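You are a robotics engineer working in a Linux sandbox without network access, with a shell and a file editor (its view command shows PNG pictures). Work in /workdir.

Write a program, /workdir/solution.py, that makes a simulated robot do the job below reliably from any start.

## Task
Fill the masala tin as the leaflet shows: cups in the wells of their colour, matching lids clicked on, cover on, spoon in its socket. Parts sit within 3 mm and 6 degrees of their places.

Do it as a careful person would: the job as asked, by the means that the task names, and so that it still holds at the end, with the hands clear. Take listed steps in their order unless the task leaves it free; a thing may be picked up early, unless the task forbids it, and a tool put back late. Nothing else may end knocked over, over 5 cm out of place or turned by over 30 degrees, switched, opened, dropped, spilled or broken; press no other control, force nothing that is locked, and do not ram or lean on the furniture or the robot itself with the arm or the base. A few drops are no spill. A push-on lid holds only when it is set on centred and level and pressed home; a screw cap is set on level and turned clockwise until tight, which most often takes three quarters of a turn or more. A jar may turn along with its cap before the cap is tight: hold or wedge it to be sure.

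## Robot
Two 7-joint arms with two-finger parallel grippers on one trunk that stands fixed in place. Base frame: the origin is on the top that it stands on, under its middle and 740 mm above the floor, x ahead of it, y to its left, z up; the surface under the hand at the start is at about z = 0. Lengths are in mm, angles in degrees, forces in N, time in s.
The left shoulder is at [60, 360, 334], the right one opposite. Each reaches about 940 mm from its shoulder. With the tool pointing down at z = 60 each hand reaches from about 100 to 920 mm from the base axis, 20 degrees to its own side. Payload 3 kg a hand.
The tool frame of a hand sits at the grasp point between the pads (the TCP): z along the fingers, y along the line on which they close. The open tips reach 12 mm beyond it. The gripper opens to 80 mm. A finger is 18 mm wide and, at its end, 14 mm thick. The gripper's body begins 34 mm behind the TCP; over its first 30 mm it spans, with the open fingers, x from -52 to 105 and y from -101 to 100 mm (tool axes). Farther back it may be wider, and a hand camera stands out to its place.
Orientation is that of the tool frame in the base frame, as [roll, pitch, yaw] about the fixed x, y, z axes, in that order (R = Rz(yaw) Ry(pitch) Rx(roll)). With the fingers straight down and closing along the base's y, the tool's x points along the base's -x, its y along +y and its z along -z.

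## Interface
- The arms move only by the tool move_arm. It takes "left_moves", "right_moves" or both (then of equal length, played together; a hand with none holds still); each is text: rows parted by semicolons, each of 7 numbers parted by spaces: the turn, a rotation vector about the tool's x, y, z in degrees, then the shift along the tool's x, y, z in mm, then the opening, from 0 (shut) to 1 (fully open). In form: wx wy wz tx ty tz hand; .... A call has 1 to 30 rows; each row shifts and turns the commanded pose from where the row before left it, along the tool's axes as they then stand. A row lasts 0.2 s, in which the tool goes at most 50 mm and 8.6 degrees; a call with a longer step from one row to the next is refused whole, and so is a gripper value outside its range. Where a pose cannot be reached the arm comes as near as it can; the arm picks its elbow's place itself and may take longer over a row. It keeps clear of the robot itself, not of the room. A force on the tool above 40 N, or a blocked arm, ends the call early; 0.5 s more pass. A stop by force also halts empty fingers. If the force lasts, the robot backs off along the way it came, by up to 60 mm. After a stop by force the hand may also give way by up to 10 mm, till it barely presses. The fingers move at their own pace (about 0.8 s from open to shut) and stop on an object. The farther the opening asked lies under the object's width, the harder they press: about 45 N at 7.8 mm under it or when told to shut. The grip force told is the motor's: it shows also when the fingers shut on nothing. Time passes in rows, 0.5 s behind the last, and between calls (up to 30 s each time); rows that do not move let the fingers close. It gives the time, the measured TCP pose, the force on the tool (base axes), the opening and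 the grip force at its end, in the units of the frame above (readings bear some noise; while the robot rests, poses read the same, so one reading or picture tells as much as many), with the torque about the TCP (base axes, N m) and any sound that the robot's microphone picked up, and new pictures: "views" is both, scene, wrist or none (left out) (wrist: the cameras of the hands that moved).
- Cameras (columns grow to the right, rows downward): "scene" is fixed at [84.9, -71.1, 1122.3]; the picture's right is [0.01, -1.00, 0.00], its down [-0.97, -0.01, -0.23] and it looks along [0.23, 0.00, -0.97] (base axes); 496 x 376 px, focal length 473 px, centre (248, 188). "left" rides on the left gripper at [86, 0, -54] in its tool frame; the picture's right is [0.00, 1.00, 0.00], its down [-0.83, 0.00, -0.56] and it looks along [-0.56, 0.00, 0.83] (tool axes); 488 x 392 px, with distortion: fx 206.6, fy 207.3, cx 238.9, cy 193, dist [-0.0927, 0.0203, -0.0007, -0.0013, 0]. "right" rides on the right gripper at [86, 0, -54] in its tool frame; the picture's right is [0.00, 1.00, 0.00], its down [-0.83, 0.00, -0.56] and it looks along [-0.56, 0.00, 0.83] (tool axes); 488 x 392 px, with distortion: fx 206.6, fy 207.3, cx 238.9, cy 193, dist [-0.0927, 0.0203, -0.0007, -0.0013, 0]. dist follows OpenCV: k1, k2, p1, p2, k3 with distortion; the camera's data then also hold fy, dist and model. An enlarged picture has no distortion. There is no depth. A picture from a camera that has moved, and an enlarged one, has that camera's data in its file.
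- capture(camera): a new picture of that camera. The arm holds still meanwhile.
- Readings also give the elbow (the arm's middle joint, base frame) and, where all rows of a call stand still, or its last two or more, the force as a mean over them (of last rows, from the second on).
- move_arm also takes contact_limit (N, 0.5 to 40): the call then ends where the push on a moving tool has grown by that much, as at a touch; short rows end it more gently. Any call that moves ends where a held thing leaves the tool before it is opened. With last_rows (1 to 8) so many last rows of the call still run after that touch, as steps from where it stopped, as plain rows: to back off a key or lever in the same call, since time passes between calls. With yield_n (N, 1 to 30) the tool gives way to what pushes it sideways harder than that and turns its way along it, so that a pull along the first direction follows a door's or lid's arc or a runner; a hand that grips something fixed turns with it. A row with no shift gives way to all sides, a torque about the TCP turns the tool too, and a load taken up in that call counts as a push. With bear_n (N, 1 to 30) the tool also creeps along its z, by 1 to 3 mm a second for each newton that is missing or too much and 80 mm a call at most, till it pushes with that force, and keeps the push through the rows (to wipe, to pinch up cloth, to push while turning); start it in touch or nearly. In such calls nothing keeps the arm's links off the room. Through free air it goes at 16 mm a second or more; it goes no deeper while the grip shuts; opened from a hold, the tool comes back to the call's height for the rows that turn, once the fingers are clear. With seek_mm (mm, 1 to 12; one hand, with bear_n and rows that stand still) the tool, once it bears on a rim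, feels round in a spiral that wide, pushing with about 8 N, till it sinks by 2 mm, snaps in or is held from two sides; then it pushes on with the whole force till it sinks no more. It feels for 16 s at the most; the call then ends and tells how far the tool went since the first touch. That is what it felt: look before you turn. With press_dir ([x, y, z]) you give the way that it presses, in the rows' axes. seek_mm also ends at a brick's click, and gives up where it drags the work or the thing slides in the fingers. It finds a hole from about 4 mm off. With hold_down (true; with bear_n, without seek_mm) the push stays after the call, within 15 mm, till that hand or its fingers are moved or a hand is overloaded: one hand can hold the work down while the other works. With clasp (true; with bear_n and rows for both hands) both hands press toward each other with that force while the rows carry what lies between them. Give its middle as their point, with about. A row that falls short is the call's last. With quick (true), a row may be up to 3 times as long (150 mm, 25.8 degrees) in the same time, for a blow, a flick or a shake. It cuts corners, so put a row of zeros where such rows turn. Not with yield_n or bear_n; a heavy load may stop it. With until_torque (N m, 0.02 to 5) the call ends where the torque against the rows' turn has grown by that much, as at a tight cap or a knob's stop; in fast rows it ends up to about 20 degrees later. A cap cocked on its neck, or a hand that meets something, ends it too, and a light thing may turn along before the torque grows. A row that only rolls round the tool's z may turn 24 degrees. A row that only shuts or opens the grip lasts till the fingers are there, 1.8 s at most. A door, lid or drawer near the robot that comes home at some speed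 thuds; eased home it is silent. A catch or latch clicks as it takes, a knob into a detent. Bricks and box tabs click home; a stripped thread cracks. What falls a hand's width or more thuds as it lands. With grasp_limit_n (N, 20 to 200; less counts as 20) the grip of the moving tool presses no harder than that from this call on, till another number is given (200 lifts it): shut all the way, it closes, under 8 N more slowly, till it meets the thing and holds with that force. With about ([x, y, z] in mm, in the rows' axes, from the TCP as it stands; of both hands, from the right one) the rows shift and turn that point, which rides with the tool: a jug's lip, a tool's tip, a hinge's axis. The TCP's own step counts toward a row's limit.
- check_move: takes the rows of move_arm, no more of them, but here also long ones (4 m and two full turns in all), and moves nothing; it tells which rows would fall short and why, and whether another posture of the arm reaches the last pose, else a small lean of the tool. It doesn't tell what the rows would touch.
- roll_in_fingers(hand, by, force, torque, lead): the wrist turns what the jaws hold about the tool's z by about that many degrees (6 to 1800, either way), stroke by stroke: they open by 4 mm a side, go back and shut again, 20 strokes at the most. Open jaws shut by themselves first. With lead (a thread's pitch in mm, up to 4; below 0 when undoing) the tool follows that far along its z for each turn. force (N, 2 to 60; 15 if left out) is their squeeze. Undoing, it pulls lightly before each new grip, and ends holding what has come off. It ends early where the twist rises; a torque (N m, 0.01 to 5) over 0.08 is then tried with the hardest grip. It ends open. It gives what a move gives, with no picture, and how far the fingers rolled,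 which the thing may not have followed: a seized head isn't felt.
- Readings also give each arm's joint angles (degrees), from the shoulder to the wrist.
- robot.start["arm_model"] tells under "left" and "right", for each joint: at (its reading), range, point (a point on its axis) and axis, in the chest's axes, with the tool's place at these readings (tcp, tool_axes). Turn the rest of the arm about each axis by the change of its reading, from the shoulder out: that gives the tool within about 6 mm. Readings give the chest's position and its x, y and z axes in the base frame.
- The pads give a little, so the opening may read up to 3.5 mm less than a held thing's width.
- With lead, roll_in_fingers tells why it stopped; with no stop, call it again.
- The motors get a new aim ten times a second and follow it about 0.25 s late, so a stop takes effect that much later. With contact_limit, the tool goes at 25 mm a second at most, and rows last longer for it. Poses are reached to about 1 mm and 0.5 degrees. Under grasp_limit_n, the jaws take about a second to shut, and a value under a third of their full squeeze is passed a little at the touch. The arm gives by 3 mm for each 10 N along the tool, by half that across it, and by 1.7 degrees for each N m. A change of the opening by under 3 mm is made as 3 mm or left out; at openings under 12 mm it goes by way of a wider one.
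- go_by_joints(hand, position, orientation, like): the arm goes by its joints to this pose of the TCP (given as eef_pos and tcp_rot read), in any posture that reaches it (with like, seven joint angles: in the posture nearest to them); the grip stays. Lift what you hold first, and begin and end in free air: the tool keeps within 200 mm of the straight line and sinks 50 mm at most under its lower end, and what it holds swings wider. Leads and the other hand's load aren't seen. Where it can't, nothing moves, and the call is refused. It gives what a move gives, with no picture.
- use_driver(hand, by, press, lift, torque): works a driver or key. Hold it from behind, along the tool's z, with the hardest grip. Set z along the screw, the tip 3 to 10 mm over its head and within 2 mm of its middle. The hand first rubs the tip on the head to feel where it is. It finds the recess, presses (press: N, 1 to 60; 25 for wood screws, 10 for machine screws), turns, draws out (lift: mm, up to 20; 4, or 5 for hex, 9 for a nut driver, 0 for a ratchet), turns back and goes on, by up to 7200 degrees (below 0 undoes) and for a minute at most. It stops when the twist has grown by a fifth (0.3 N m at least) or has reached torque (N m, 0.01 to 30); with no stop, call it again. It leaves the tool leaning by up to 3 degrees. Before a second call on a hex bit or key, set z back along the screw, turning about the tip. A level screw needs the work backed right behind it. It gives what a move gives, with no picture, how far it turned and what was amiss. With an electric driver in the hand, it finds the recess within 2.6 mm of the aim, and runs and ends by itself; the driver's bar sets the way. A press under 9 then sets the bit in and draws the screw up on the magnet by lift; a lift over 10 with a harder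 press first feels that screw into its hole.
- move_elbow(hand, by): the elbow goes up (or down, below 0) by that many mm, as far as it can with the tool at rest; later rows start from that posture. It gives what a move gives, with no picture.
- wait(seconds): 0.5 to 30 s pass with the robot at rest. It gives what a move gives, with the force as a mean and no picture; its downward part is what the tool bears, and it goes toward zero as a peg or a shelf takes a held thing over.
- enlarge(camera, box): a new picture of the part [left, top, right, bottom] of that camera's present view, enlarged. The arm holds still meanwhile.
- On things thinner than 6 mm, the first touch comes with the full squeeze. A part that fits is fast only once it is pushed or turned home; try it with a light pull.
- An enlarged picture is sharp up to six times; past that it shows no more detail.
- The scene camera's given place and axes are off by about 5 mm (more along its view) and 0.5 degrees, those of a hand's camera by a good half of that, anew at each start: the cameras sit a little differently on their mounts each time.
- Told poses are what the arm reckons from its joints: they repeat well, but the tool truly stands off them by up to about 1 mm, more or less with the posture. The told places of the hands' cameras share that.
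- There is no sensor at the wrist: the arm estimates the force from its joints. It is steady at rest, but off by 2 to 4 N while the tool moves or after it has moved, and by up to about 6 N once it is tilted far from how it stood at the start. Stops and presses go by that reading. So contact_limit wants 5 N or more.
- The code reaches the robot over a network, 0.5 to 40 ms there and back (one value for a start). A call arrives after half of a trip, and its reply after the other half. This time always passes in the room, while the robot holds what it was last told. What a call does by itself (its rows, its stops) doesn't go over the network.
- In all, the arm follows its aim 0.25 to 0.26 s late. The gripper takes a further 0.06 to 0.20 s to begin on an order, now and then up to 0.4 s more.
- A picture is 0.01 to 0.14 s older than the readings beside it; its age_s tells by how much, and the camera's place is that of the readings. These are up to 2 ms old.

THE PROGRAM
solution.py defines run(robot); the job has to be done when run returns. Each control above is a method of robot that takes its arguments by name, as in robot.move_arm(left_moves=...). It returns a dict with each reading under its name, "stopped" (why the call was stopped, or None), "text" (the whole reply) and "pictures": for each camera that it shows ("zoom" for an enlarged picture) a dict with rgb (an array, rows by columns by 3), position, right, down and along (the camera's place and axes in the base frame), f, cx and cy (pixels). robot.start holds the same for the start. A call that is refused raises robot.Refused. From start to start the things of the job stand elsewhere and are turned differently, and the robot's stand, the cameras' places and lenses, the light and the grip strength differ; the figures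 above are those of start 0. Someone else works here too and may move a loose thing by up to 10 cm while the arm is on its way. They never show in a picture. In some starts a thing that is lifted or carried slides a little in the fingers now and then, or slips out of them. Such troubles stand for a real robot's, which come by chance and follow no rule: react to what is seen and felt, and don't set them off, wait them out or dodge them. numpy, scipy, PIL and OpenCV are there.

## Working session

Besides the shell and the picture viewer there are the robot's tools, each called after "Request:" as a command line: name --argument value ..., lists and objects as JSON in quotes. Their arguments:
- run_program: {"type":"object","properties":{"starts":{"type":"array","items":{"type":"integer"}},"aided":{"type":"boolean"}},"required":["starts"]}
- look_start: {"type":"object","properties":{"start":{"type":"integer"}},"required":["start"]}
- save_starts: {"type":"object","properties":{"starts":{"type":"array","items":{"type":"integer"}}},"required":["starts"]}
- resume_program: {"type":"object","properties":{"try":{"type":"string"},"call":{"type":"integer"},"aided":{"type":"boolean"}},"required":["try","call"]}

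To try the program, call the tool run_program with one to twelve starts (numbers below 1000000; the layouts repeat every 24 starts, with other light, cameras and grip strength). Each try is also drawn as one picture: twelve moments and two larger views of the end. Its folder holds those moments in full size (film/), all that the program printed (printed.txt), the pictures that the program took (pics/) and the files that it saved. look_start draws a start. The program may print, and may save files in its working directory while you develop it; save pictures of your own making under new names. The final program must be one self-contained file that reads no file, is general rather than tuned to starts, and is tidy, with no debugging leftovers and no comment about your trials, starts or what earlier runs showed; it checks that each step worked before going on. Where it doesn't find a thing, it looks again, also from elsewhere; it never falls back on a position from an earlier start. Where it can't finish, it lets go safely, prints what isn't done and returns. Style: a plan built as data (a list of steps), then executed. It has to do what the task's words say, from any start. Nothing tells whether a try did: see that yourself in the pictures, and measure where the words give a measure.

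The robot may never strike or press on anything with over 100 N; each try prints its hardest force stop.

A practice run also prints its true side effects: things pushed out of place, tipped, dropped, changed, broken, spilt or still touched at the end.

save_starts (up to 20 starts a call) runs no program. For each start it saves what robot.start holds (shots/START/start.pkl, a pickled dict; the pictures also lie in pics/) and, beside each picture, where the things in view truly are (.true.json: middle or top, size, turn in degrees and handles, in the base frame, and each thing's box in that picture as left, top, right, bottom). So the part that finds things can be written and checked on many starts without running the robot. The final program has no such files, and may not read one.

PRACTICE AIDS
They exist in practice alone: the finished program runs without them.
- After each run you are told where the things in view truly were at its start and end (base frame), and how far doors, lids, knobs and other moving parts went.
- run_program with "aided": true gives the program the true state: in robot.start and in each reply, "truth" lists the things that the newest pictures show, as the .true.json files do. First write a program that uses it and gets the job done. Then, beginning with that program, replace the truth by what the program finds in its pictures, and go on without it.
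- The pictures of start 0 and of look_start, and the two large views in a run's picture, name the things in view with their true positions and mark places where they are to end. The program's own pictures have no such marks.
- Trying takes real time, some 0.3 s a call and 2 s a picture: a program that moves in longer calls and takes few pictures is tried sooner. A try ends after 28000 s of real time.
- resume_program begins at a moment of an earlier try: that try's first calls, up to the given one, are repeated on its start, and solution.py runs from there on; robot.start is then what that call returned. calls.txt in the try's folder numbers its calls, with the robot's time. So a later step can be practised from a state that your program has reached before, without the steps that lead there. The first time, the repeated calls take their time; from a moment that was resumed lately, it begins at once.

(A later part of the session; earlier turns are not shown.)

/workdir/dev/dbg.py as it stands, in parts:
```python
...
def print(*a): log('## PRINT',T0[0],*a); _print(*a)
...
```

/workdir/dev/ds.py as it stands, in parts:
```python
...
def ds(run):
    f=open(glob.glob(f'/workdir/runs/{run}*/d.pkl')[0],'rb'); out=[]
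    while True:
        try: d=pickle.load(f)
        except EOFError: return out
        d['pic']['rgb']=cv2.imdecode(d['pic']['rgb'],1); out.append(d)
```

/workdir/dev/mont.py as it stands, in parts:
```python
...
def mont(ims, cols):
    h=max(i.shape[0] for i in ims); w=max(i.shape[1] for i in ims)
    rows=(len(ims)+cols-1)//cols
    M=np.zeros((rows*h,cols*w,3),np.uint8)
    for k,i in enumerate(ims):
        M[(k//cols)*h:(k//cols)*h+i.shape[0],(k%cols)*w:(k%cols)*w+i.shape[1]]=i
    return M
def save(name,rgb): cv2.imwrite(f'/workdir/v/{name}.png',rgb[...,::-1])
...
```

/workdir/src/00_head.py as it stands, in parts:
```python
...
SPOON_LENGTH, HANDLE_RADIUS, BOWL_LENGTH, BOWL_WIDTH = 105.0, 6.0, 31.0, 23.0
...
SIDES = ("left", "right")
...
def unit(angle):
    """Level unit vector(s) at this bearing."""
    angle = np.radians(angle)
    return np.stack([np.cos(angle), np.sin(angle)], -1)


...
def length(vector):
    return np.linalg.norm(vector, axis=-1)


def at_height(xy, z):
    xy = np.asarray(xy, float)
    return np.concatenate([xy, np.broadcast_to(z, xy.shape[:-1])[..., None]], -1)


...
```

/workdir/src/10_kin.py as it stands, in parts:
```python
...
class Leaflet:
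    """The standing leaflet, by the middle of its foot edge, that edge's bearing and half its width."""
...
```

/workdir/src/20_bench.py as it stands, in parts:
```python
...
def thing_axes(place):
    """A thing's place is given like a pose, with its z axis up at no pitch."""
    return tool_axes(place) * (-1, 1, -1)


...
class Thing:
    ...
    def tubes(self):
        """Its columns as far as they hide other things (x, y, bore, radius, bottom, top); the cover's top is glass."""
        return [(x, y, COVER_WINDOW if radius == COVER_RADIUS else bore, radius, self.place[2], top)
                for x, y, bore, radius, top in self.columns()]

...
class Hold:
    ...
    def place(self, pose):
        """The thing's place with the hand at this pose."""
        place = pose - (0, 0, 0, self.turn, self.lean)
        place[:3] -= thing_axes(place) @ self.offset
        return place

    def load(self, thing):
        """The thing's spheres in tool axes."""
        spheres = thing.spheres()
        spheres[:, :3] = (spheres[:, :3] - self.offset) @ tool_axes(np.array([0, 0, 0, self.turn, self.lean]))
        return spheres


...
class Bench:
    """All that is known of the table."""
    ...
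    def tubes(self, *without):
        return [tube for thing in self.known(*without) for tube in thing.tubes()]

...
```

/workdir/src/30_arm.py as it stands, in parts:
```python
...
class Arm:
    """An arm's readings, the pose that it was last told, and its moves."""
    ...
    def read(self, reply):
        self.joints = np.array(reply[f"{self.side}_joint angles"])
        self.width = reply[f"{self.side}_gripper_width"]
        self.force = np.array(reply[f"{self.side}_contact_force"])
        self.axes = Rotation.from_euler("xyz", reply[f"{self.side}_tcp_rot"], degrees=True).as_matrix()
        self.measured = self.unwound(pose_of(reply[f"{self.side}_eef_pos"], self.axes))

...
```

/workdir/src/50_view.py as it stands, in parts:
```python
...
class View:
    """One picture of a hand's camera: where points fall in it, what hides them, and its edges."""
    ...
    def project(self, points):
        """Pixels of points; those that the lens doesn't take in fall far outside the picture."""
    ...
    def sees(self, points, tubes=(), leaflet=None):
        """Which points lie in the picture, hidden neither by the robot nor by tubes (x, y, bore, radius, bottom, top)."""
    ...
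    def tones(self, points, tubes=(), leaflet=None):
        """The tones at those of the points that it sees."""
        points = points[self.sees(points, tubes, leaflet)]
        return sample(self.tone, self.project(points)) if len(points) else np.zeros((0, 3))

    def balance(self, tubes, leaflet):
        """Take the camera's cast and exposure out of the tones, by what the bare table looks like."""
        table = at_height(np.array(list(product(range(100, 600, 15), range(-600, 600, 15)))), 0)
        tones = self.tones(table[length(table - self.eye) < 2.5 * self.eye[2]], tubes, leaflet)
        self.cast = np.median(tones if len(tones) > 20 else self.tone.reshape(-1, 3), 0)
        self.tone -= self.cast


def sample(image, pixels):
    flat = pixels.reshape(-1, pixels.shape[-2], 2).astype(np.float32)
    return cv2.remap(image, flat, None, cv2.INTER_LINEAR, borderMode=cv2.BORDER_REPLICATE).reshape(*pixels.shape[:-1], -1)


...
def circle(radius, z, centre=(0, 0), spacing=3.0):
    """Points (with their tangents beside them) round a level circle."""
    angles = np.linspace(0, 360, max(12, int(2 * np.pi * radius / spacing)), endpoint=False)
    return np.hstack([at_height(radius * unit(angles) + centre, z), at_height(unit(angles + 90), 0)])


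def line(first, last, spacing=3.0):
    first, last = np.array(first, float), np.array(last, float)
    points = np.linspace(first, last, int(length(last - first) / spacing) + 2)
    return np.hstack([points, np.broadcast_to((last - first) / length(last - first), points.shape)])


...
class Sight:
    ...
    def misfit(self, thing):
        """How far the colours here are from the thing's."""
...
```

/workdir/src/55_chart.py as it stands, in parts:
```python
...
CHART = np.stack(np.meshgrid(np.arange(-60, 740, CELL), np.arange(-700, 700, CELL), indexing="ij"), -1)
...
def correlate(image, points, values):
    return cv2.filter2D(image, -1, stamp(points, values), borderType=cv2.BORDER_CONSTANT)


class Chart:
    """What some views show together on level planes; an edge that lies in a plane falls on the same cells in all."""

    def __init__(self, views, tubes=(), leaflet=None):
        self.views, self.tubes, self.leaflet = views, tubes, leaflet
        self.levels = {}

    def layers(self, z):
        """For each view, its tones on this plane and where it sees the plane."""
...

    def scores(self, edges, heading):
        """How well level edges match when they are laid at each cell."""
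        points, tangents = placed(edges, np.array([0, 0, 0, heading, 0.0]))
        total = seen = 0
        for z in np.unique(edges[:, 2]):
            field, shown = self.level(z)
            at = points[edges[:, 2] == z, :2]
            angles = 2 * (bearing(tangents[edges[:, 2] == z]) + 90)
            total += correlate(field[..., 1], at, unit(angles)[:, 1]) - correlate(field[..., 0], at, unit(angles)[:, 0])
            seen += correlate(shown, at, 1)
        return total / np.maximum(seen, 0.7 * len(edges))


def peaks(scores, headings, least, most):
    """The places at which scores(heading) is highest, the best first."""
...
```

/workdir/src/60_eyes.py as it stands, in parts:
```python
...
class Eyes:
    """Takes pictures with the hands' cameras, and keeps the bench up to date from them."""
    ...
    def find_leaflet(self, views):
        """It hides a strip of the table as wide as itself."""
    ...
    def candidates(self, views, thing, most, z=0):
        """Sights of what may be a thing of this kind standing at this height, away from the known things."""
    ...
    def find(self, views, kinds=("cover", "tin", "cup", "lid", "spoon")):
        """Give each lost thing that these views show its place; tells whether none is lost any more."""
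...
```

```bash
cd /workdir; for f in dbg x1 ds vb c5 mont p1 lay; do echo "### $f"; cat dev/$f.py; done; ls runs shots | head -80
```

```text
### dbg


# ==== debug wrapper
import pickle, time, traceback
def log(*a):
    s=' '.join(str(np.round(x,1).tolist()).replace(', ',',') if isinstance(x,np.ndarray) else (f'{x:.2f}' if isinstance(x,(float,np.floating)) else str(x)) for x in a)
    open('log.txt','a').write(s+'\n')
def extra(r): return [l for l in r['text'].split('\n') if not l.startswith(('t:','left_','right_','chest','left joints','right joints','pictures'))]
TRUTH={}; SEEN=[]; JOB=[]; NPIC=[0]; T0=[0]
NAME={'masala tin base':'tin','masala tin cover':'cover','spice spoon':'spoon'}
def true_place(n):
    t=TRUTH.get(n)
    if t is None or n not in SEEN: return None
    c=np.array(t['centre'][:2])
    if n=='tin': return np.r_[c-14.5*unit(t['yaw']),0,t['yaw'],0]
    return np.r_[c,t['foot_top_z'][0],t['yaw'],t['tilt']]
def err(t):
    p=true_place(t.name)
    if p is None or t.place is None: return '?'
    q=t.place[:3].copy()
    if t.kind=='spoon': q=q+thing_axes(t.place)@(52.5,0,0); return f"{np.round(q-TRUTH['spoon']['centre'],1)} tilt {p[4]} yaw {p[3]}"
    return f'{np.round(q-p[:3],1)} tilt {p[4]:.0f}'
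_call=Arm.call
def call(self,control,**k):
    try: r=_call(self,control,**k)
    except Refusal as e: log('##  REFUSED',control,e,k.get('position','')); raise
    T0[0]=r.get('t',T0[0])
    if 'truth' in r and r.get('pictures'):
        t=r['truth']; t=t['things'] if isinstance(t,dict) else t
        TRUTH.update({NAME.get(x['name'],x['name']):x for x in t}); SEEN[:]=[NAME.get(x['name'],x['name']) for x in t]
    if control in('move_arm','go_by_joints'):
        log('     ',self.side[0],control[:4],r['t'],self.measured,'F',self.force,'w',self.width,{a:b for a,b in k.items() if a in('contact_limit','bear_n','seek_mm')} or '',extra(r) or '')
    if control in('capture','enlarge'): self.pic=list(r['pictures'].values())[0]
    return r
Arm.call=call
_look=Eyes.look
def look(self,arm,box=None):
    v=_look(self,arm,box); q=dict(arm.pic); q['rgb']=cv2.imencode('.png',q['rgb'])[1]; b=self.bench
    with open('d.pkl','ab') as f: pickle.dump(dict(n=NPIC[0],t=T0[0],tag=STEP[0],zoom=box is not None,side=arm.side,pose=arm.measured,axes=arm.axes,width=arm.width,joints=[a.joints for a in self.arms],pic=q,spheres=v.spheres,cast=v.cast,mounts=[a.mount for a in self.arms],truth=dict(TRUTH),seen=list(SEEN),held=arm.held and arm.held.name,hold=arm.hold and (arm.hold.offset,arm.hold.turn,arm.hold.lean),things={n:(None if t.place is None else t.place.copy(),t.home,t.lost) for n,t in b.things.items()},wells=b.wells,leaflet=(b.leaflet.foot,b.leaflet.along,b.leaflet.half)),f)
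    log('      pic',NPIC[0]); NPIC[0]+=1
    return v
Eyes.look=look
STEP=['']
def wrapm(cls,name,after=None,before=None):
    f=getattr(cls,name)
    def g(self,*a,**k):
        pre=before(self,*a) if before else None
        t0=time.process_time(); r=f(self,*a,**k)
        if after: after(self,r,pre,time.process_time()-t0,*a)
        return r
    setattr(cls,name,g)
LAST=[]
_refine=Sight.refine
def refine(self,spread): r=_refine(self,spread); LAST.append(self); del LAST[:-3]; return r
Sight.refine=refine
wrapm(Eyes,'find',lambda s,r,pre,dt,*a: log('#  find',r,f'{dt:.0f}s',[f'{t.name}:'+('LOST' if t.lost else f'{t.place[:3].round()} {err(t)}' if len(pre)<4 else err(t)[:-7]) for t in pre]),lambda s,*a:s.bench.lost())
wrapm(Eyes,'calibrate',lambda s,r,pre,dt,arm,v: log('#  calib',arm.side,len(v),arm.mount,s.bench.tin.place,err(s.bench.tin)))
wrapm(Eyes,'read_wells',lambda s,r,pre,dt,v: log('#  wells',s.bench.tin.place,true_place('tin'),{k:int(round(bearing(w))) for k,w in s.bench.wells.items()},s.bench.leaflet))
wrapm(Eyes,'confirm',lambda s,r,pre,dt,v,t,*a: log('   ' if r else '## ','confirm',t.name,r,LAST[-1].score,LAST[-1].misfit(t),'by',(LAST[-1].place-pre)[:4],'err',err(t)),lambda s,v,t,*a:t.place.copy())
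wrapm(Eyes,'in_hand',lambda s,r,pre,dt,v,arm: log('## SLID' if LAST[-1].score>LAST[-2].score+.07 else '   ','in hand',[round(x.score,2) for x in LAST[-2:]],(arm.held.place-pre),'err',err(arm.held)),lambda s,v,arm:arm.held.place.copy())
wrapm(Job,'take',None,lambda s,t,tr: log('#  take',t.name,tr.arm.side,t.place,'lean',tr.hold.lean,'turn',tr.hold.turn,'h',tr.heading,'merit',tr.merit,'to',tr.way[-1]))
wrapm(Job,'lower_in',lambda s,r,pre,dt,arm,goal: log('#  lower',r,'dz',(arm.measured-goal)[2],'dxy',(arm.measured-goal)[:2],'snap',arm.snapped))
wrapm(Job,'is_home',lambda s,r,pre,dt,v,t: log('#  ' if r else '## ','is_home',t.name,r,LAST[-1].score,(LAST[-1].place-t.place)[:2],'err',err(t)))
for _n in ('homeward','aside','is_handy','put_away'): wrapm(Planner,_n,lambda s,r,pre,dt,*a,_n=_n: dt>6 and log('   plan',_n,f'{dt:.0f}s',r is not None))
_attempt=attempt
def attempt(job,title,step,*a):
    STEP[0]=title; log('# STEP',title,T0[0]); JOB[:]=[job]
    return _attempt(job,title,step,*a)
_print=print
def print(*a): log('## PRINT',T0[0],*a); _print(*a)
_run=run
def run(robot):
    try: _run(robot)
    except Exception: log('## CRASH',traceback.format_exc()); raise
    log('# END',T0[0],[f'{t.name}:{err(t)}' for t in JOB[0].bench.things.values() if t.kind in('spoon','cover','tin')])
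### x1
def close(job):
    t=job.bench.things['spoon']; p=job.bench.home(t); log('# heading',job.spoon_heading,job.bench.tin.place)
    for a in job.arms[1:]:
        for h in (0,90,180,270):
            if job.look_round(a,p,(h,),150): job.eyes.look_closely(a,p[:3]+(0,0,80),4); log('# spoon',TRUTH['spoon'])
PLAN[3:]=[PLAN[-3],PLAN[-2],('close',close)]
### ds
import pickle,cv2,numpy as np,glob
from mont import mont,save
def ds(run):
    f=open(glob.glob(f'/workdir/runs/{run}*/d.pkl')[0],'rb'); out=[]
    while True:
        try: d=pickle.load(f)
        except EOFError: return out
        d['pic']['rgb']=cv2.imdecode(d['pic']['rgb'],1); out.append(d)
### vb
import glob,pickle,time,sys
exec(''.join(open(f).read() for f in sorted(glob.glob('/workdir/src/[0-6]*.py'))))
from ds import *
np.set_printoptions(suppress=True,linewidth=200,precision=1)
class R: pass
def arms_of(start):
    r=R(); r.start=pickle.load(open(f'/workdir/shots/{start%24}/start.pkl','rb')); return [Arm(r,x) for x in SIDES]
def view(d,arms):
    a=arms[SIDES.index(d['side'])]; S=[POST_FOOT,POST_POLE]
    for x,q in zip(arms,d['joints']):
        l,h=x.chain.spheres(q[None],d['width'] if x is a else 80)
        if x is a: h=np.vstack([hand_spheres(d['width']),[(x, side * (d['width'] / 2 + y), z, 6) for side, x, y, z in product((-1, 1), (-5, 5), (6, 13), (7.5, 0, -7))]]); h[:,:3]=h[:,:3]@d['axes'].T+d['pose'][:3]; h=h[None]
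        S+=[l[0],h[0]]
    S=np.vstack(S); S=S[length(S[:,:3]-d['pic']['position'])>S[:,3]+15]
    v=View(d['pic'],a,S); v.colour=d['pic']['rgb'].astype('f4'); return v
def tplace(d,n):
    t=d['truth'][{'tin':'masala tin base','cover':'masala tin cover','spoon':'spice spoon'}.get(n,n)]; c=np.array(t['centre'][:2])
    if n=='tin': return np.r_[c-14.5*unit(t['yaw']),0,t['yaw'],0]
    return np.r_[c,t['foot_top_z'][0],0,0]
def draw(v,pts,sc=2,im=None,col=(0,255,0)):
    if im is None: im=cv2.resize(np.clip(255*(v.colour/255)**.7,0,255).astype('u1'),None,fx=sc,fy=sc,interpolation=cv2.INTER_CUBIC)
    for u in v.project(pts): cv2.circle(im,tuple(int(x*16) for x in (u+.5)*sc-.5),12,col,-1,cv2.LINE_AA,4)
    return im
### c5
from vb import *
from c1 import calib
def truths(d):
    out={}
    for n in d['truth']:
        k={'masala tin base':'tin','masala tin cover':'cover','spice spoon':'spoon'}.get(n,n)
        if k!='leaflet': out[k]=tplace(d,k)
    return out
if __name__=='__main__':
 for run,s in (('014_start5',5),('014_start18',18),('014_start20',20),('014_start22',22)):
  D=ds(run); arms=arms_of(s); S=[d for d in D if d['tag']=='survey']; T=truths(S[-1]); V=[view(d,arms) for d in S]
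  b=Bench(); E=Eyes(arms,b); t0=time.time()
  for v in V: v.balance([],None)
  E.find_leaflet(V); lf=[d['truth']['leaflet'] for d in D if 'leaflet' in d['truth']]; print(b.leaflet,lf[:1],time.time()-t0)
  for cal in (0,1):
    if cal: calib(D,arms)
    for t in b.things.values(): t.lost=True; t.place=None
    t0=time.time(); ok=E.find(V); out=[]
    for n,t in b.things.items():
        if t.lost: out.append(f'{n}:LOST'); continue
        g=E.sight(V,t); q=t.place[:2]+(52*unit(t.place[3]) if n=='spoon' else 0)
        out.append(f'{n[:3]} {g.score*100:.0f}/{g.misfit(t)*100:.0f}/'+(f'{length(q-T[n][:2]):.0f}' if n in T else '?'))
    print(ok,f'{time.time()-t0:.0f}s',', '.join(out))
  t=b.things['spoon']
  if not t.lost: print(t.place,[np.median(np.vstack([v.tones(t.place[:3]+p@thing_axes(t.place).T) for v in V]),0).round(2).tolist() for p,_ in patches_of(t,0)])
### mont
import pickle, numpy as np, cv2, sys
def load(s): return pickle.load(open(f'/workdir/shots/{s}/start.pkl','rb'))
def mont(ims, cols):
    h=max(i.shape[0] for i in ims); w=max(i.shape[1] for i in ims)
    rows=(len(ims)+cols-1)//cols
    M=np.zeros((rows*h,cols*w,3),np.uint8)
    for k,i in enumerate(ims):
        M[(k//cols)*h:(k//cols)*h+i.shape[0],(k%cols)*w:(k%cols)*w+i.shape[1]]=i
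    return M
def save(name,rgb): cv2.imwrite(f'/workdir/v/{name}.png',rgb[...,::-1])
if __name__=='__main__':
    for g in range(2):
        ims=[]
        for s in range(g*6,g*6+6):
            im=load(s)['pictures']['scene']['rgb'].copy()
            cv2.putText(im,str(s),(5,20),0,0.7,(255,255,0),2); ims.append(im)
        save(f'scenes{g}',mont(ims,3))
### p1
import glob,pickle,time,sys
exec(''.join(open(f).read() for f in sorted(glob.glob('../src/[0-4]*.py'))))
from lay import layout
np.set_printoptions(suppress=True,linewidth=200,precision=0)
class R: pass
def setup(s):
    r=R(); r.start=pickle.load(open(f'../shots/{s}/start.pkl','rb')); arms=[Arm(r,x) for x in SIDES]; b=Bench(); T=layout(s)
    for n,t in T.items():
        c=np.array(t['centre'][:2])
        if n=='masala tin base': b.tin.place=np.r_[c-14.5*unit(t['yaw']),0,t['yaw'],0]
        elif n=='masala tin cover': b.things['cover'].place=np.r_[c,0,0,0]
        elif n=='spice spoon': b.things['spoon'].place=np.r_[c-52*unit(-90),6,-90,0]
        elif n!='leaflet': b.things[n].place=np.r_[c,0,0,0]
    b.leaflet=Leaflet(np.array([610,b.tin.place[1]]),90,230)
    return arms,b,Planner(arms,b)
if __name__=='__main__':
  for s in map(int,sys.argv[1:]):
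    arms,b,P=setup(s); out=[]; t0=time.time()
    for a in arms: a.joints=P.parked[a]
    for n in [x+' cup' for x in SPICES]+[x+' lid' for x in SPICES]+['cover']:
        t=b.things[n]
        if t.place is None: t.home=True; t.place=b.home(t); continue
        tr=P.homeward(t)
        if tr is None:
            tr=P.aside(t); k=P.margin
            rt=''
            if tr:
                tr.arm.opening=KINDS[t.kind].opening
                try: rt=len(P.route(tr.arm,tr.posture))
                except Trouble: rt='X'
            P.styles,P.margin=PLAIN_STYLES,22
            out.append(f'<{t.kind}{t.place[:2]}:'+('NONE>' if tr is None else f'T{k} {tr.hold.lean}{tr.arm.side[0]} m{tr.merit:.0f}/{rt}>'))
        else:
            tr.arm.opening=KINDS[t.kind].opening
            try: rt=len(P.route(tr.arm,tr.posture))
            except Trouble: rt='X'
            out.append(f'{tr.merit:.0f}/{rt}' if tr.merit<25 or rt=='X' else '.')
        t.home=True; t.place=b.home(t)
    print(s,f'{time.time()-t0:.0f}s',' '.join(out),flush=True)
### lay
import json,glob,numpy as np,pickle
def layout(s):
    T={}
    for f in glob.glob(f'/workdir/shots/{s}/pics/*.true.json'):
        for t in json.load(open(f))['things']: T[t['name']]=t
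    return T
if __name__=='__main__':
    for s in range(24):
        T=layout(s); d=pickle.load(open(f'/workdir/shots/{s}/start.pkl','rb'))
        g=lambda n,k:[int(v) for v in np.atleast_1d(T[n][k])] if n in T else None
        print(s,len(T),g('leaflet','centre'),g('leaflet','size'),g('leaflet','yaw'),'sp',g('spice spoon','centre'),g('spice spoon','yaw'),'tin',g('masala tin base','centre'),g('masala tin base','yaw'),'cov',g('masala tin cover','centre'),np.round(d['left_eef_pos']).astype(int),np.round(d['right_eef_pos']).astype(int))
    print(T.get('spice spoon'),T.get('leaflet'))
runs:
002_start1
004_start19
004_start21
005_start20
006_start13
007_start13
008_start13
009_start16
010_start18
011_start0
012_start18
013_start18
013_start22
014_start18
014_start20
014_start22
014_start5
015_start20
015_start5
016_start20
016_start5

shots:
0
1
10
11
12
13
14
15
16
17
18
19
2
20
21
22
23
3
4
5
6
7
8
9
```

View /workdir/start0/pics/000_scene.png

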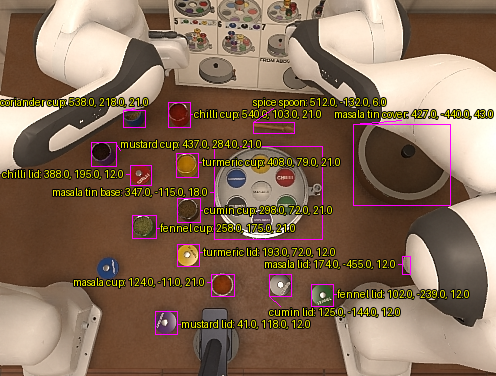

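```bash
cd /workdir; ls runs/016_start5 runs/016_start20 runs/016_start20/film; grep -v '^      ' runs/016_start20/log.txt | cut -c1-330 | head -70; python3 dev/lay.py 2>&1 | cut -c1-220
```

```text
runs/016_start20:
calls.txt
d.pkl
film
film.png
log.txt
pics
printed.txt
solution.py

runs/016_start20/film:
00_0s.png
01_18s.png
02_38s.png
03_55s.png
04_84s.png
05_100s.png
06_112s.png
07_138s.png
08_164s.png
09_194s.png
10_220s.png
11_255s.png

runs/016_start5:
calls.txt
d.pkl
film
film.png
log.txt
pics
printed.txt
solution.py
# STEP draw the hands back 0
# STEP find the parts 2.70
#  find False 6s ['tin:[0.9 0.3 0. ]', 'cover:[2.4 0.1 0. ]', 'spoon:LOST', 'masala cup:LOST', 'fennel cup:LOST', 'chilli cup:LOST', 'turmeric cup:LOST', 'coriander cup:LOST', 'cumin cup:LOST', 'mustard cup:LOST', 'masala lid:LOST', 'fennel lid:LOST', 'chilli lid:LOST', 'turmeric lid:LOST', 'coriander lid:LOST', 'cumin lid:LOST'
#  calib left 4 [-1.8,-1.8,-1.3] [370.5,-81.4,0.0,27.9,0.0] [-0.   0.1  0. ] tilt 0
#  calib right 4 [-1.4,-1.8,0.1] [370.1,-81.4,0.0,28.3,0.0] [-0.4  0.1  0. ] tilt 0
#  wells [370.1,-81.4,0.0,268.3,0.0] [370.5,-81.5,0.0,-92.0,0.0] {'masala': 0, 'fennel': -30, 'chilli': 30, 'turmeric': 90, 'coriander': 150, 'cumin': -150, 'mustard': -90} Leaflet(foot=array([626., -84.]), along=np.float64(88.5), half=218.0)
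#  find True 8s ['cover:[ 0.5 -1.   0. ]', 'spoon:[-7.1  3.2  0. ] tilt 90.0 ya', 'masala cup:[-0.4 -1.   0. ]', 'fennel cup:[1.2 0.1 0. ]', 'chilli cup:[-0.5 -4.3  0. ]', 'turmeric cup:[ 0.7 -4.4  0. ]', 'coriander cup:[1.3 2.1 0. ]', 'cumin cup:[-3.6 -3.8  0. ]', 'mustard cup:[0.4 2.1 0. ]', 'masala lid:[-0.2 -0.4  0. ]', 'fen
# STEP lay the spoon ready 64.10
#  take spoon left [561.6,8.9,6.0,247.9,0.0] lean 0 turn 0 h 247.95 merit 54.43 to [586.8,476.8,14.0,225.0,0.0]
    confirm spoon True 0.43 0.11 by [9.7,-5.5,0.0,-2.0] err [ 1.  -1.5  0. ] tilt 90.0 yaw 169.0
# STEP cover onto the tin 100.00
#  take cover right [444.5,-493.0,0.0,0.0,0.0] lean 0 turn 0 h 30 merit 47.16 to [370.1,-81.4,93.0,28.3,0.0]
    confirm cover True 0.93 0.00 by [-0.8,0.5,0.0,0.0] err [-0.3 -0.5  0. ] tilt 0
    in hand [0.77, 0.77] [-0.0,0.0,0.5,0.0,-0.0] err [-0.7 -0.4  1.3] tilt 0
    confirm tin True 0.79 0.00 by [-0.1,0.1,0.0,0.0] err [-0.5  0.3  0. ] tilt 0
#  lower True dz 0.71 dxy [0.8,0.3] snap False
    confirm tin True 0.75 0.00 by [-0.8,-0.4,0.0,-0.0] err [-1.4 -0.2  0. ] tilt 0
#   is_home cover True 0.86 [1.1,0.7] err [-1.9 -0.7  0. ] tilt 0
# STEP spoon into its socket 124.10
#  take spoon left [629.8,517.2,6.0,224.8,0.0] lean 45.00 turn 0 h 224.83 merit 27.15 to [362.9,-221.3,61.0,73.3,-45.0]
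    confirm spoon True 0.72 0.07 by [0.7,-0.3,0.0,0.3] err [ 0.4 -1.2  0. ] tilt 90.0 yaw 153.0
## PRINT 131.20 spoon into its socket: no room to take the spoon that way
#  take spoon left [630.4,517.0,6.0,225.1,0.0] lean 0 turn 0 h 225.15 merit 55.00 to [586.8,506.8,14.0,225.0,0.0]
    confirm spoon True 0.72 0.12 by [-0.5,-1.6,0.0,-1.0] err [-0.7 -2.2  0. ] tilt 90.0 yaw 153.0
#  take spoon left [627.0,547.8,6.0,224.6,0.0] lean 45.00 turn 0 h 224.65 merit 26.65 to [362.9,-221.3,61.0,73.3,-45.0]
    confirm spoon True 0.74 0.08 by [0.5,0.3,0.0,1.0] err [-0.2 -1.3  0. ] tilt 90.0 yaw 153.0
## PRINT 156.80 spoon into its socket: no room to take the spoon that way
#  take spoon left [627.5,548.2,6.0,225.6,0.0] lean 0 turn 0 h 225.60 merit 54.99 to [586.8,536.8,14.0,225.0,0.0]
    confirm spoon True 0.69 0.12 by [0.8,0.1,0.0,-0.7] err [ 0.1 -0.8  0. ] tilt 90.0 yaw 153.0
#  take spoon left [627.0,577.5,6.0,225.2,0.0] lean 45.00 turn 0 h 225.17 merit 26.20 to [362.9,-221.3,61.0,73.3,-45.0]
    confirm spoon True 0.75 0.06 by [0.9,-0.2,0.0,0.1] err [ 1. -1.  0.] tilt 90.0 yaw 168.0
## PRINT 182.40 spoon into its socket: no room to take the spoon that way
#  take spoon left [627.9,577.3,6.0,225.3,0.0] lean 0 turn 0 h 225.29 merit 54.99 to [586.8,566.8,14.0,225.0,0.0]
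    confirm spoon True 0.66 0.11 by [-1.1,-1.7,0.0,-0.7] err [-0.6 -2.2  0. ] tilt 90.0 yaw 168.0
#  take spoon left [628.1,607.3,6.0,225.0,0.0] lean 45.00 turn 0 h 225.04 merit 26.24 to [362.9,-221.3,61.0,73.3,-45.0]
##  confirm spoon False 0.04 0.11 by [-3.6,2.4,0.0,-7.6] err [ 21.   24.1 740. ] tilt 90.0 yaw -106.0
#  find True 1s ['spoon:[395. 562.   6.] [-122.8   16.2  740. ] tilt 90.0 yaw -106.0']
## PRINT 208.10 spoon into its socket: not where it was: spoon
   plan aside 6s True
#  take spoon left [394.7,562.5,6.0,-0.3,0.0] lean 0 turn 0 h -0.28 merit 54.99 to [534.5,540.0,14.0,-0.0,0.0]
##  confirm spoon False 0.14 0.16 by [8.8,1.4,0.0,-0.4] err [-122.8   16.2  740. ] tilt 90.0 yaw -106.0
#  find False 1s ['spoon:LOST']
## PRINT 219.70 spoon into its socket: not where it was: spoon
#  find True 3s ['spoon:[507. -86.   6.] [ -91.5 -675.6  740. ] tilt 90.0 yaw -106.0']
## PRINT 238.40 spoon into its socket: no way to take the spoon
## PRINT 238.40 spoon into its socket: no way to take the spoon
## PRINT 238.40 spoon into its socket: no way to take the spoon
# STEP hands clear 238.40
## PRINT 255.40 Not done: spoon into its socket; close
# END 255.40 ['tin:[-1.4 -0.2  0. ] tilt 0', 'cover:[-1.9 -0.7  0. ] tilt 0', 'spoon:[ -91.5 -675.6  740. ] tilt 90.0 yaw -106.0']
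0 16 None None None sp [512, -132, 6] [-171] tin [347, -115, 18] [-89] cov [427, -440, 43] [511 137 311] [ 567 -240  255]
1 16 None None None sp [491, 57, 6] [-161] tin [304, 63, 18] [-90] cov [404, -199, 43] [518 428 260] [485  -3 319]
2 16 None None None sp [512, -195, 6] [-153] tin [306, -226, 18] [-83] cov [427, -556, 43] [569  42 306] [ 461 -481  324]
3 16 None None None sp [510, 118, 6] [-156] tin [350, 96, 18] [-90] cov [475, -179, 43] [405 514 303] [648  -7 340]
4 16 [679, -158, 133] [420, 193, 265] [-91] sp [517, -196, 6] [-166] tin [350, -204, 18] [-90] cov [443, -527, 43] [542 212 244] [ 548 -305  266]
5 16 [711, 129, 133] [420, 193, 265] [-89] sp [506, 68, 6] [-172] tin [344, 97, 18] [-90] cov [429, -240, 43] [436 439 244] [568  90 320]
6 16 None None None sp [540, -138, 6] [180] tin [363, -78, 18] [-87] cov [443, -353, 43] [588 287 309] [ 660 -214  311]
7 16 None None None sp [530, -85, 6] [-159] tin [250, -93, 18] [-176] cov [442, -370, 43] [641 200 248] [ 503 -245  274]
8 16 None None None sp [549, -248, 6] [175] tin [350, -204, 18] [-90] cov [462, -564, 43] [616  -1 271] [ 440 -516  270]
9 16 None None None sp [510, -247, 6] [-163] tin [355, -235, 18] [-90] cov [478, -559, 43] [560 124 342] [ 489 -274  298]
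10 16 [698, -196, 133] [420, 193, 265] [-84] sp [526, -131, 6] [-145] tin [367, -202, 18] [-91] cov [465, -556, 43] [485  -5 307] [ 469 -481  302]
11 16 None None None sp [506, 133, 6] [-164] tin [350, 95, 18] [-90] cov [492, -282, 43] [362 549 285] [642  53 243]
12 16 None None None sp [535, 40, 6] [177] tin [352, 41, 18] [-90] cov [496, -304, 43] [498 451 280] [642 -30 248]
13 16 None None None sp [494, -60, 6] [-174] tin [339, -109, 18] [-90] cov [330, -436, 43] [482 188 332] [ 520 -156  341]
14 16 None None None sp [521, 176, 6] [-162] tin [350, 195, 18] [-90] cov [416, -112, 43] [393 510 253] [553  89 317]
15 16 None None None sp [515, -315, 6] [-164] tin [344, -176, 18] [-90] cov [453, -533, 43] [556  64 307] [ 448 -403  333]
16 16 None None None sp [535, -151, 6] [-155] tin [359, -147, 18] [-90] cov [525, -482, 43] [645 189 244] [ 590 -319  254]
17 16 None None None sp [539, 112, 6] [-134] tin [366, 84, 18] [-87] cov [442, -250, 43] [359 467 308] [519  15 295]
18 16 None None None sp [533, -102, 6] [167] tin [359, -141, 18] [-90] cov [493, -439, 43] [575 347 247] [ 606 -197  266]
19 16 None None None sp [518, 43, 6] [-139] tin [341, 18, 18] [-92] cov [462, -286, 43] [541 399 250] [530 -66 260]
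20 16 None None None sp [549, -43, 6] [169] tin [370, -96, 18] [-92] cov [444, -492, 43] [461 313 338] [ 694 -360  241]
21 16 None None None sp [555, -10, 6] [-155] tin [337, -54, 18] [-95] cov [474, -429, 43] [605 280 260] [ 606 -212  252]
22 16 None None None sp [550, -167, 6] [-138] tin [343, -175, 18] [-91] cov [428, -493, 43] [557  52 336] [ 513 -435  261]
23 16 None None None sp [532, -291, 6] [-143] tin [370, -226, 18] [-89] cov [479, -579, 43] [540  46 294] [ 457 -433  302]
{'name': 'spice spoon', 'centre': [532.0, -291.0, 6.0], 'size': [12.0, 23.0, 105.0], 'yaw': -143.0, 'tilt': 90, 'foot_top_z': [0.0, 12.0], 'box': [21, 102, 71, 132]} None
```

```bash
cd /workdir/dev; cat > vb2.py <<'EOF'
import glob,pickle,time,sys
exec(''.join(open(f).read() for f in sorted(glob.glob('/workdir/src/[0-7]*.py'))))
from ds import *
np.set_printoptions(suppress=True,linewidth=200,precision=1)
class R: pass
def arms_of(start):
    r=R(); r.start=pickle.load(open(f'/workdir/shots/{start%24}/start.pkl','rb')); return [Arm(r,x) for x in SIDES]
def view(d,arms,mounts=None):
    a=arms[SIDES.index(d['side'])]
    for x,m in zip(arms,mounts or d['mounts']): x.mount=m
    v=View(d['pic'],a,d['spheres']); v.colour=d['pic']['rgb'].astype('f4'); v.cast=d['cast']; v.tone-=d['cast']; return v
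def views(D,idx,arms):
    out=[]
    for i in idx:
        v=view(D[i],arms,D[-1]['mounts'])
        if D[i]['zoom']: v.tone-=D[i-1]['cast']
        out.append(v)
    return out
def bench_of(d):
    b=Bench()
    for n,(p,h,l) in d['things'].items():
        t=b.things[n]; t.place,t.home,t.lost=(None if p is None else p.copy()),h,l
    b.wells=d['wells']; b.leaflet=Leaflet(*d['leaflet']); return b
def tplace(d,n):
    t=d['truth'][n]; c=np.array(t['centre'][:2])
    if n=='tin': return np.r_[c-14.5*unit(t['yaw']),0,t['yaw'],0]
    return np.r_[c,t['foot_top_z'][0],0,0]
def draw(v,pts,sc=2,im=None,col=(0,255,0)):
    if im is None: im=cv2.resize(np.clip(255*(v.colour/255)**.7,0,255).astype('u1'),None,fx=sc,fy=sc,interpolation=cv2.INTER_CUBIC)
    for u in v.project(pts): cv2.circle(im,tuple(int(x*16) for x in (u+.5)*sc-.5),12,col,-1,cv2.LINE_AA,4)
    return im
EOF
cat > d1.py <<'EOF'
from vb2 import *
import vb2
ims=[]
for run,s in (('016_start5',5),('016_start20',20)):
    D=ds(run); arms=arms_of(s); V=views(D,range(6),arms)
    G=np.stack(np.meshgrid(np.arange(900,-200,-2.),np.arange(1000,-1000,-2.),indexing='ij'),-1)
    best=np.full(G.shape[:2],1e9); out=np.zeros(G.shape[:2]+(3,),'u1')
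    for v in V:
        P=at_height(G,0); seen=v.sees(P[::5,::5]); seen=cv2.resize(seen.astype('f4'),G.shape[1::-1])>.7
        d=np.where(seen,length(P-v.eye),1e10); c=sample(v.colour,v.project(P))
        m=d<best; out[m]=np.clip(255*(c[m]/255)**.7,0,255); best=np.minimum(best,d)
    for y in range(-800,801,200): cv2.putText(out,str(y),((1000-y)//2-10,540),0,.4,(255,255,0)); cv2.line(out,((1000-y)//2,520),((1000-y)//2,530),(255,255,0))
    for x in range(0,801,200): cv2.putText(out,str(x),(0,(900-x)//2),0,.4,(255,255,0))
    ims.append(out)
save('tops',mont(ims,1))
EOF
python3 d1.py
```

```text
(no output)
```

View /workdir/v/tops.png

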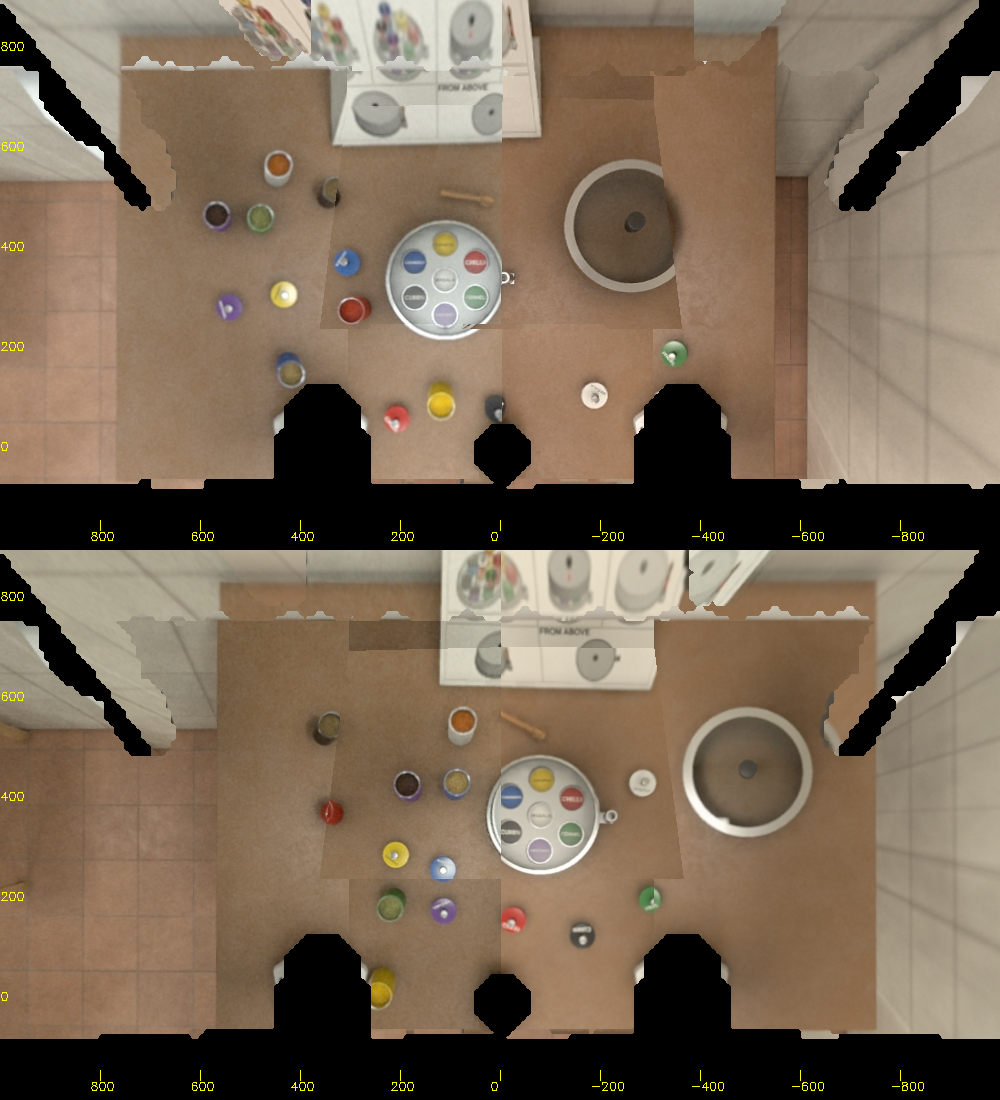

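```bash
cd /workdir/dev; cat > d2.py <<'EOF'
from vb2 import *
ims=[]
for run,s in (('016_start5',5),('016_start20',20)):
    D=ds(run); arms=arms_of(s); n=max(i for i,d in enumerate(D) if d['tag']=='find the parts'); V=views(D,list(range(6))+list(range(6,14,2)),arms)
    b=bench_of(D[n+1]); E=Eyes(arms,b); sp=b.things['spoon']; print(s,n,sp.place,D[n]['truth']['spoon']['centre'])
    for g in E.candidates(V,sp,10):
        ax=thing_axes(g.place); T=[]
        for y,z in ((0,4),(-16,-6),(16,-6)):
            P=g.place[:3]+line((5,y,z),(65,y,z))[:,:3]@ax.T; T.append(np.median(np.vstack([v.tones(P,*g.hiding) for v in V]),0))
        print(g.place,round(g.score,2),round(g.share,2),len(g.parts),round(g.misfit(sp),2),(100*np.array(T[0]-(T[1]+T[2])/2)).round(),(100*(T[1]-T[2])).round())
    c=Chart(V[:6],b.tubes(sp),b.leaflet)
    L=list(c.layers(8)); cnt=sum(s for t,s in L); hue=sum((t[...,0]-t[...,2])*s for t,s in L)/np.maximum(cnt,1); lum=sum((t.mean(-1))*s for t,s in L)/np.maximum(cnt,1)
    for x in (hue,lum): ims.append(np.repeat(np.clip(128+400*x[::-1,::-1],0,255).astype('u1')[...,None],3,-1))
save('hue',mont(ims,2))
EOF
python3 d2.py
```

```text
Traceback (most recent call last):
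  File "/workdir/dev/d2.py", line 5, in <module>
    b=bench_of(D[n+1]); E=Eyes(arms,b); sp=b.things['spoon']; print(s,n,sp.place,D[n]['truth']['spoon']['centre'])
               ~^^^^^
IndexError: list index out of range
```

View /workdir/v/hue.png

```text
The path /workdir/v/hue.png does not exist. Please provide a valid path.
```

```bash
cd /workdir/dev; grep -v '^      ' ../runs/016_start5/log.txt | cut -c1-250 | head -12; sed -i 's/b=bench_of(D\[n+1\])/b=bench_of(D[min(n+1,len(D)-1)]); print(len(D),[d["tag"] for d in D[-3:]]); [E.find(V,("cover","tin","cup","lid")) for E in [Eyes(arms,b)]]/' d2.py; python3 d2.py
```

```text
# STEP draw the hands back 0
# STEP find the parts 2.40
#  find False 5s ['tin:[0.2 4.2 0. ]', 'cover:[-0.1 -0.9  0. ]', 'spoon:LOST', 'masala cup:LOST', 'fennel cup:LOST', 'chilli cup:LOST', 'turmeric cup:LOST', 'coriander cup:LOST', 'cumin cup:LOST', 'mustard cup:LOST', 'masala lid:LOST', 'fennel lid:LO
#  calib left 4 [-0.0,1.2,1.9] [342.5,111.7,0.0,-29.9,0.0] [-1.5  0.2  0. ] tilt 0
#  calib right 4 [-0.2,-1.9,4.5] [343.7,112.0,0.0,-30.0,0.0] [-0.3  0.5  0. ] tilt 0
#  wells [343.7,112.0,0.0,270.0,0.0] [344.0,111.5,0.0,-90.0,0.0] {'masala': 0, 'fennel': -30, 'chilli': 30, 'turmeric': 90, 'coriander': 150, 'cumin': -150, 'mustard': -90} Leaflet(foot=array([624., 128.]), along=np.float64(91.5), half=218.0)
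#  find True 7s ['cover:[0.7 0.2 0. ]', 'spoon:[-103.  -421.2    0. ] tilt 90.0 yaw', 'masala cup:[-0.2  2.3  0. ]', 'fennel cup:[-0.8  2.1  0. ]', 'chilli cup:[-0.2 -2.   0. ]', 'turmeric cup:[-0.3  0.6  0. ]', 'coriander cup:', 'cumin cup:[-0.1  0.
# STEP lay the spoon ready 60.00
## PRINT 60.00 lay the spoon ready: no way to take the spoon
## PRINT 60.00 lay the spoon ready: no way to take the spoon
## PRINT 60.00 lay the spoon ready: no way to take the spoon
## PRINT 60.00 lay the spoon ready: no way to take the spoon
14 ['find the parts', 'find the parts', 'find the parts']
5 13 None [506.0, 68.0, 6.0]
[ 367.7 -336.2    6.   337.9    0. ] 0.44 0.74 1 0.32 [-20. -24. -28.] [53. 46. 43.]
[ 454.4 -366.4    6.    33.3    0. ] 0.5 0.88 1 0.41 [nan nan nan] [nan nan nan]
[ 485.2 -357.4    6.    41.9    0. ] 0.53 0.76 1 0.35 [-9. -8. -8.] [66. 66. 67.]
[513.  120.1   6.  262.    0. ] 0.5 1.0 8 0.04 [17. 12.  5.] [5. 5. 7.]
43 ['spoon into its socket', 'spoon into its socket', 'spoon into its socket']
20 13 [561.6   8.9   6.  247.9   0. ] [549.0, -43.0, 6.0]
[561.6   8.9   6.  247.9   0. ] 0.48 1.0 8 0.15 [-16. -15. -17.] [ 5.  9. 18.]
numpy/_core/fromnumeric.py:3860: RuntimeWarning: Mean of empty slice.
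  return _methods._mean(a, axis=axis, dtype=dtype,
numpy/_core/_methods.py:136: RuntimeWarning: invalid value encountered in divide
  ret = um.true_divide(
```

View /workdir/v/hue.png

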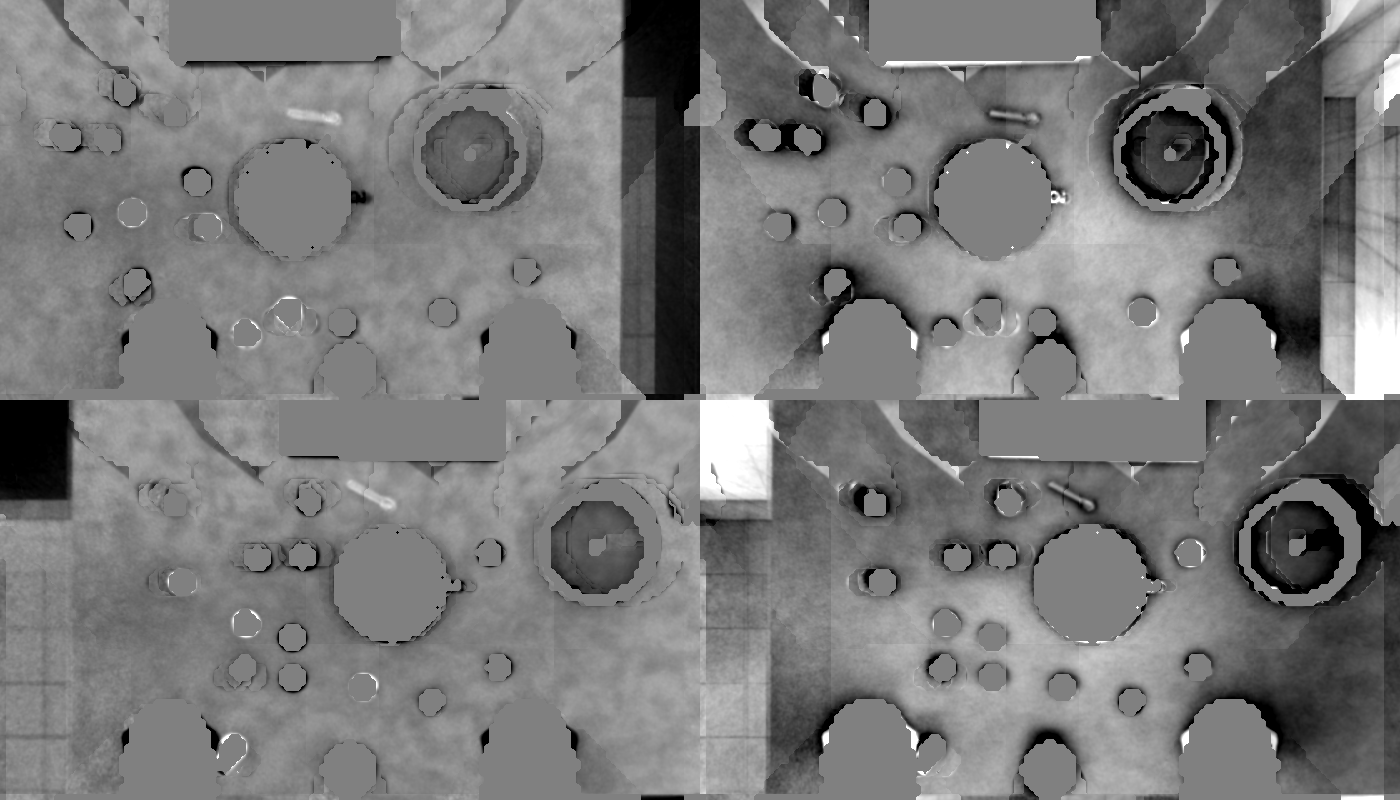

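```bash
cd /workdir; python3 - <<'EOF'
import re
p='src/55_chart.py'; s=open(p).read()
s=s.replace('''    def scores(self, edges, heading):''','''    def warmth(self, z):
        """How much redder and less blue each cell is than those round it; wood stands out of the table by that."""
        total, count = np.zeros((2, *CHART.shape[:2]), np.float32)
        for tones, seen in self.layers(z):
            warmth, seen = tones[..., 0] - tones[..., 2], seen.astype(np.float32)
            round_it = cv2.blur(warmth * seen, (41, 41)) / (cv2.blur(seen, (41, 41)) + 1e-6)
            total += np.clip(warmth - round_it, -0.2, 0.2) * seen
            count += seen
        return total / np.maximum(count, 1)

    def scores(self, edges, heading):''')
s=s.replace('''class Chart:''','''def likeness(image, points, values):
    """How closely the image follows these values at these points from each cell, up to 1."""
    values = (values - values.mean()) / values.std()
    mean, square, common = (correlate(*pair) / len(points) for pair in (
        (image, points, 1), (image ** 2, points, 1), (image, points, values)))
    return common / np.sqrt(np.maximum(square - mean ** 2, 0) + 0.015 ** 2)


class Chart:''')
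open(p,'w').write(s)
EOF
cat > dev/d3.py <<'EOF'
from vb2 import *
import vb
def shape():
    P=np.array(list(product(np.arange(-13,118,2.),np.arange(-21,22,2.))))
    h=(P[:,0]>0)&(P[:,0]<SPOON_LENGTH-BOWL_LENGTH/2)&(np.abs(P[:,1])<HANDLE_RADIUS)
    b=length((P-(SPOON_LENGTH-BOWL_LENGTH/2,0))/(BOWL_LENGTH/2,BOWL_WIDTH/2))<1
    return P,(h|b)*1.
P,val=shape()
for run,s in (('016_start5',5),('016_start20',20),('014_start5',5),('014_start18',18),('014_start20',20),('014_start22',22)):
    D=ds(run); arms=arms_of(s)
    if run[2]=='6': V=views(D,list(range(6)),arms); tr=D[5]['truth']['spoon']['centre']
    else:
        S=[d for d in D if d['tag']=='survey']; V=[vb.view(d,arms) for d in S]; [v.balance([],None) for v in V]; tr=[d['truth']['spice spoon']['centre'] for d in D if 'spice spoon' in d['truth']][0]
    b=Bench(); E=Eyes(arms,b); E.find_leaflet(V); E.find(V,("cover","tin","cup","lid")); sp=b.things['spoon']
    for tubes in (b.tubes(sp),()):
        t0=time.time(); W=Chart(V,tubes,b.leaflet).warmth(8); f=lambda h: likeness(W,P@[unit(h),unit(h+90)],val)
        pk=peaks(f,range(0,360,8),.3,5); dt=time.time()-t0
        print(run,tr,f'{dt:.1f}',[(*(p[:2]+52*unit(p[3])).round().astype(int).tolist(),int(p[3]),round(float(f(p[3])[int((p[0]+60)/2),int((p[1]+700)/2)]),2)) for p in pk])
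EOF
cd dev; python3 d3.py
```

```text
016_start5 [506.0, 68.0, 6.0] 2.7 [(507, 72, 264, 0.76), (505, 69, 80, 0.74), (592, -536, 0, 0.59), (202, -534, 176, 0.58), (252, -534, 0, 0.57)]
016_start5 [506.0, 68.0, 6.0] 2.3 [(507, 72, 264, 0.75), (505, 69, 80, 0.73), (592, -536, 0, 0.59), (202, -534, 176, 0.58), (467, -161, 168, 0.57)]
016_start20 [549.0, -43.0, 6.0] 2.9 [(548, -43, 240, 0.76), (549, -43, 64, 0.67), (606, 544, 0, 0.62), (610, 544, 184, 0.59), (666, 544, 0, 0.54)]
016_start20 [549.0, -43.0, 6.0] 2.5 [(550, -41, 240, 0.71), (606, 544, 0, 0.62), (549, -43, 64, 0.61), (610, 544, 184, 0.59), (392, -422, 32, 0.59)]
014_start5 [506.0, 68.0, 6.0] 2.8 [(507, 72, 264, 0.76), (505, 69, 80, 0.74), (594, -536, 0, 0.59), (200, -534, 176, 0.58), (252, -534, 0, 0.57)]
014_start5 [506.0, 68.0, 6.0] 2.6 [(507, 72, 264, 0.74), (505, 69, 80, 0.72), (594, -536, 0, 0.59), (444, -158, 0, 0.58), (200, -534, 176, 0.58)]
014_start18 [533.0, -102.0, 6.0] 2.5 [(534, -101, 240, 0.79), (535, -99, 56, 0.69), (622, 560, 0, 0.57), (626, 560, 184, 0.57), (554, -67, 240, 0.54)]
014_start18 [533.0, -102.0, 6.0] 2.5 [(534, -101, 240, 0.72), (535, -99, 56, 0.59), (622, 560, 0, 0.57), (566, -554, 208, 0.57), (626, 560, 184, 0.57)]
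014_start20 [549.0, -43.0, 6.0] 2.7 [(550, -41, 240, 0.73), (551, -41, 64, 0.66), (610, 546, 0, 0.62), (614, 546, 184, 0.6), (678, 544, 184, 0.54)]
014_start20 [549.0, -43.0, 6.0] 2.5 [(550, -41, 240, 0.69), (610, 546, 0, 0.62), (551, -41, 64, 0.6), (614, 546, 184, 0.6), (412, -413, 24, 0.58)]
014_start22 [550.0, -167.0, 6.0] 2.8 [(553, -171, 296, 0.77), (553, -172, 112, 0.68), (612, 448, 0, 0.58), (668, 448, 0, 0.58), (684, 448, 184, 0.58)]
014_start22 [550.0, -167.0, 6.0] 2.5 [(553, -171, 296, 0.77), (553, -172, 112, 0.67), (612, 448, 0, 0.58), (668, 448, 0, 0.58), (684, 448, 184, 0.58)]
```

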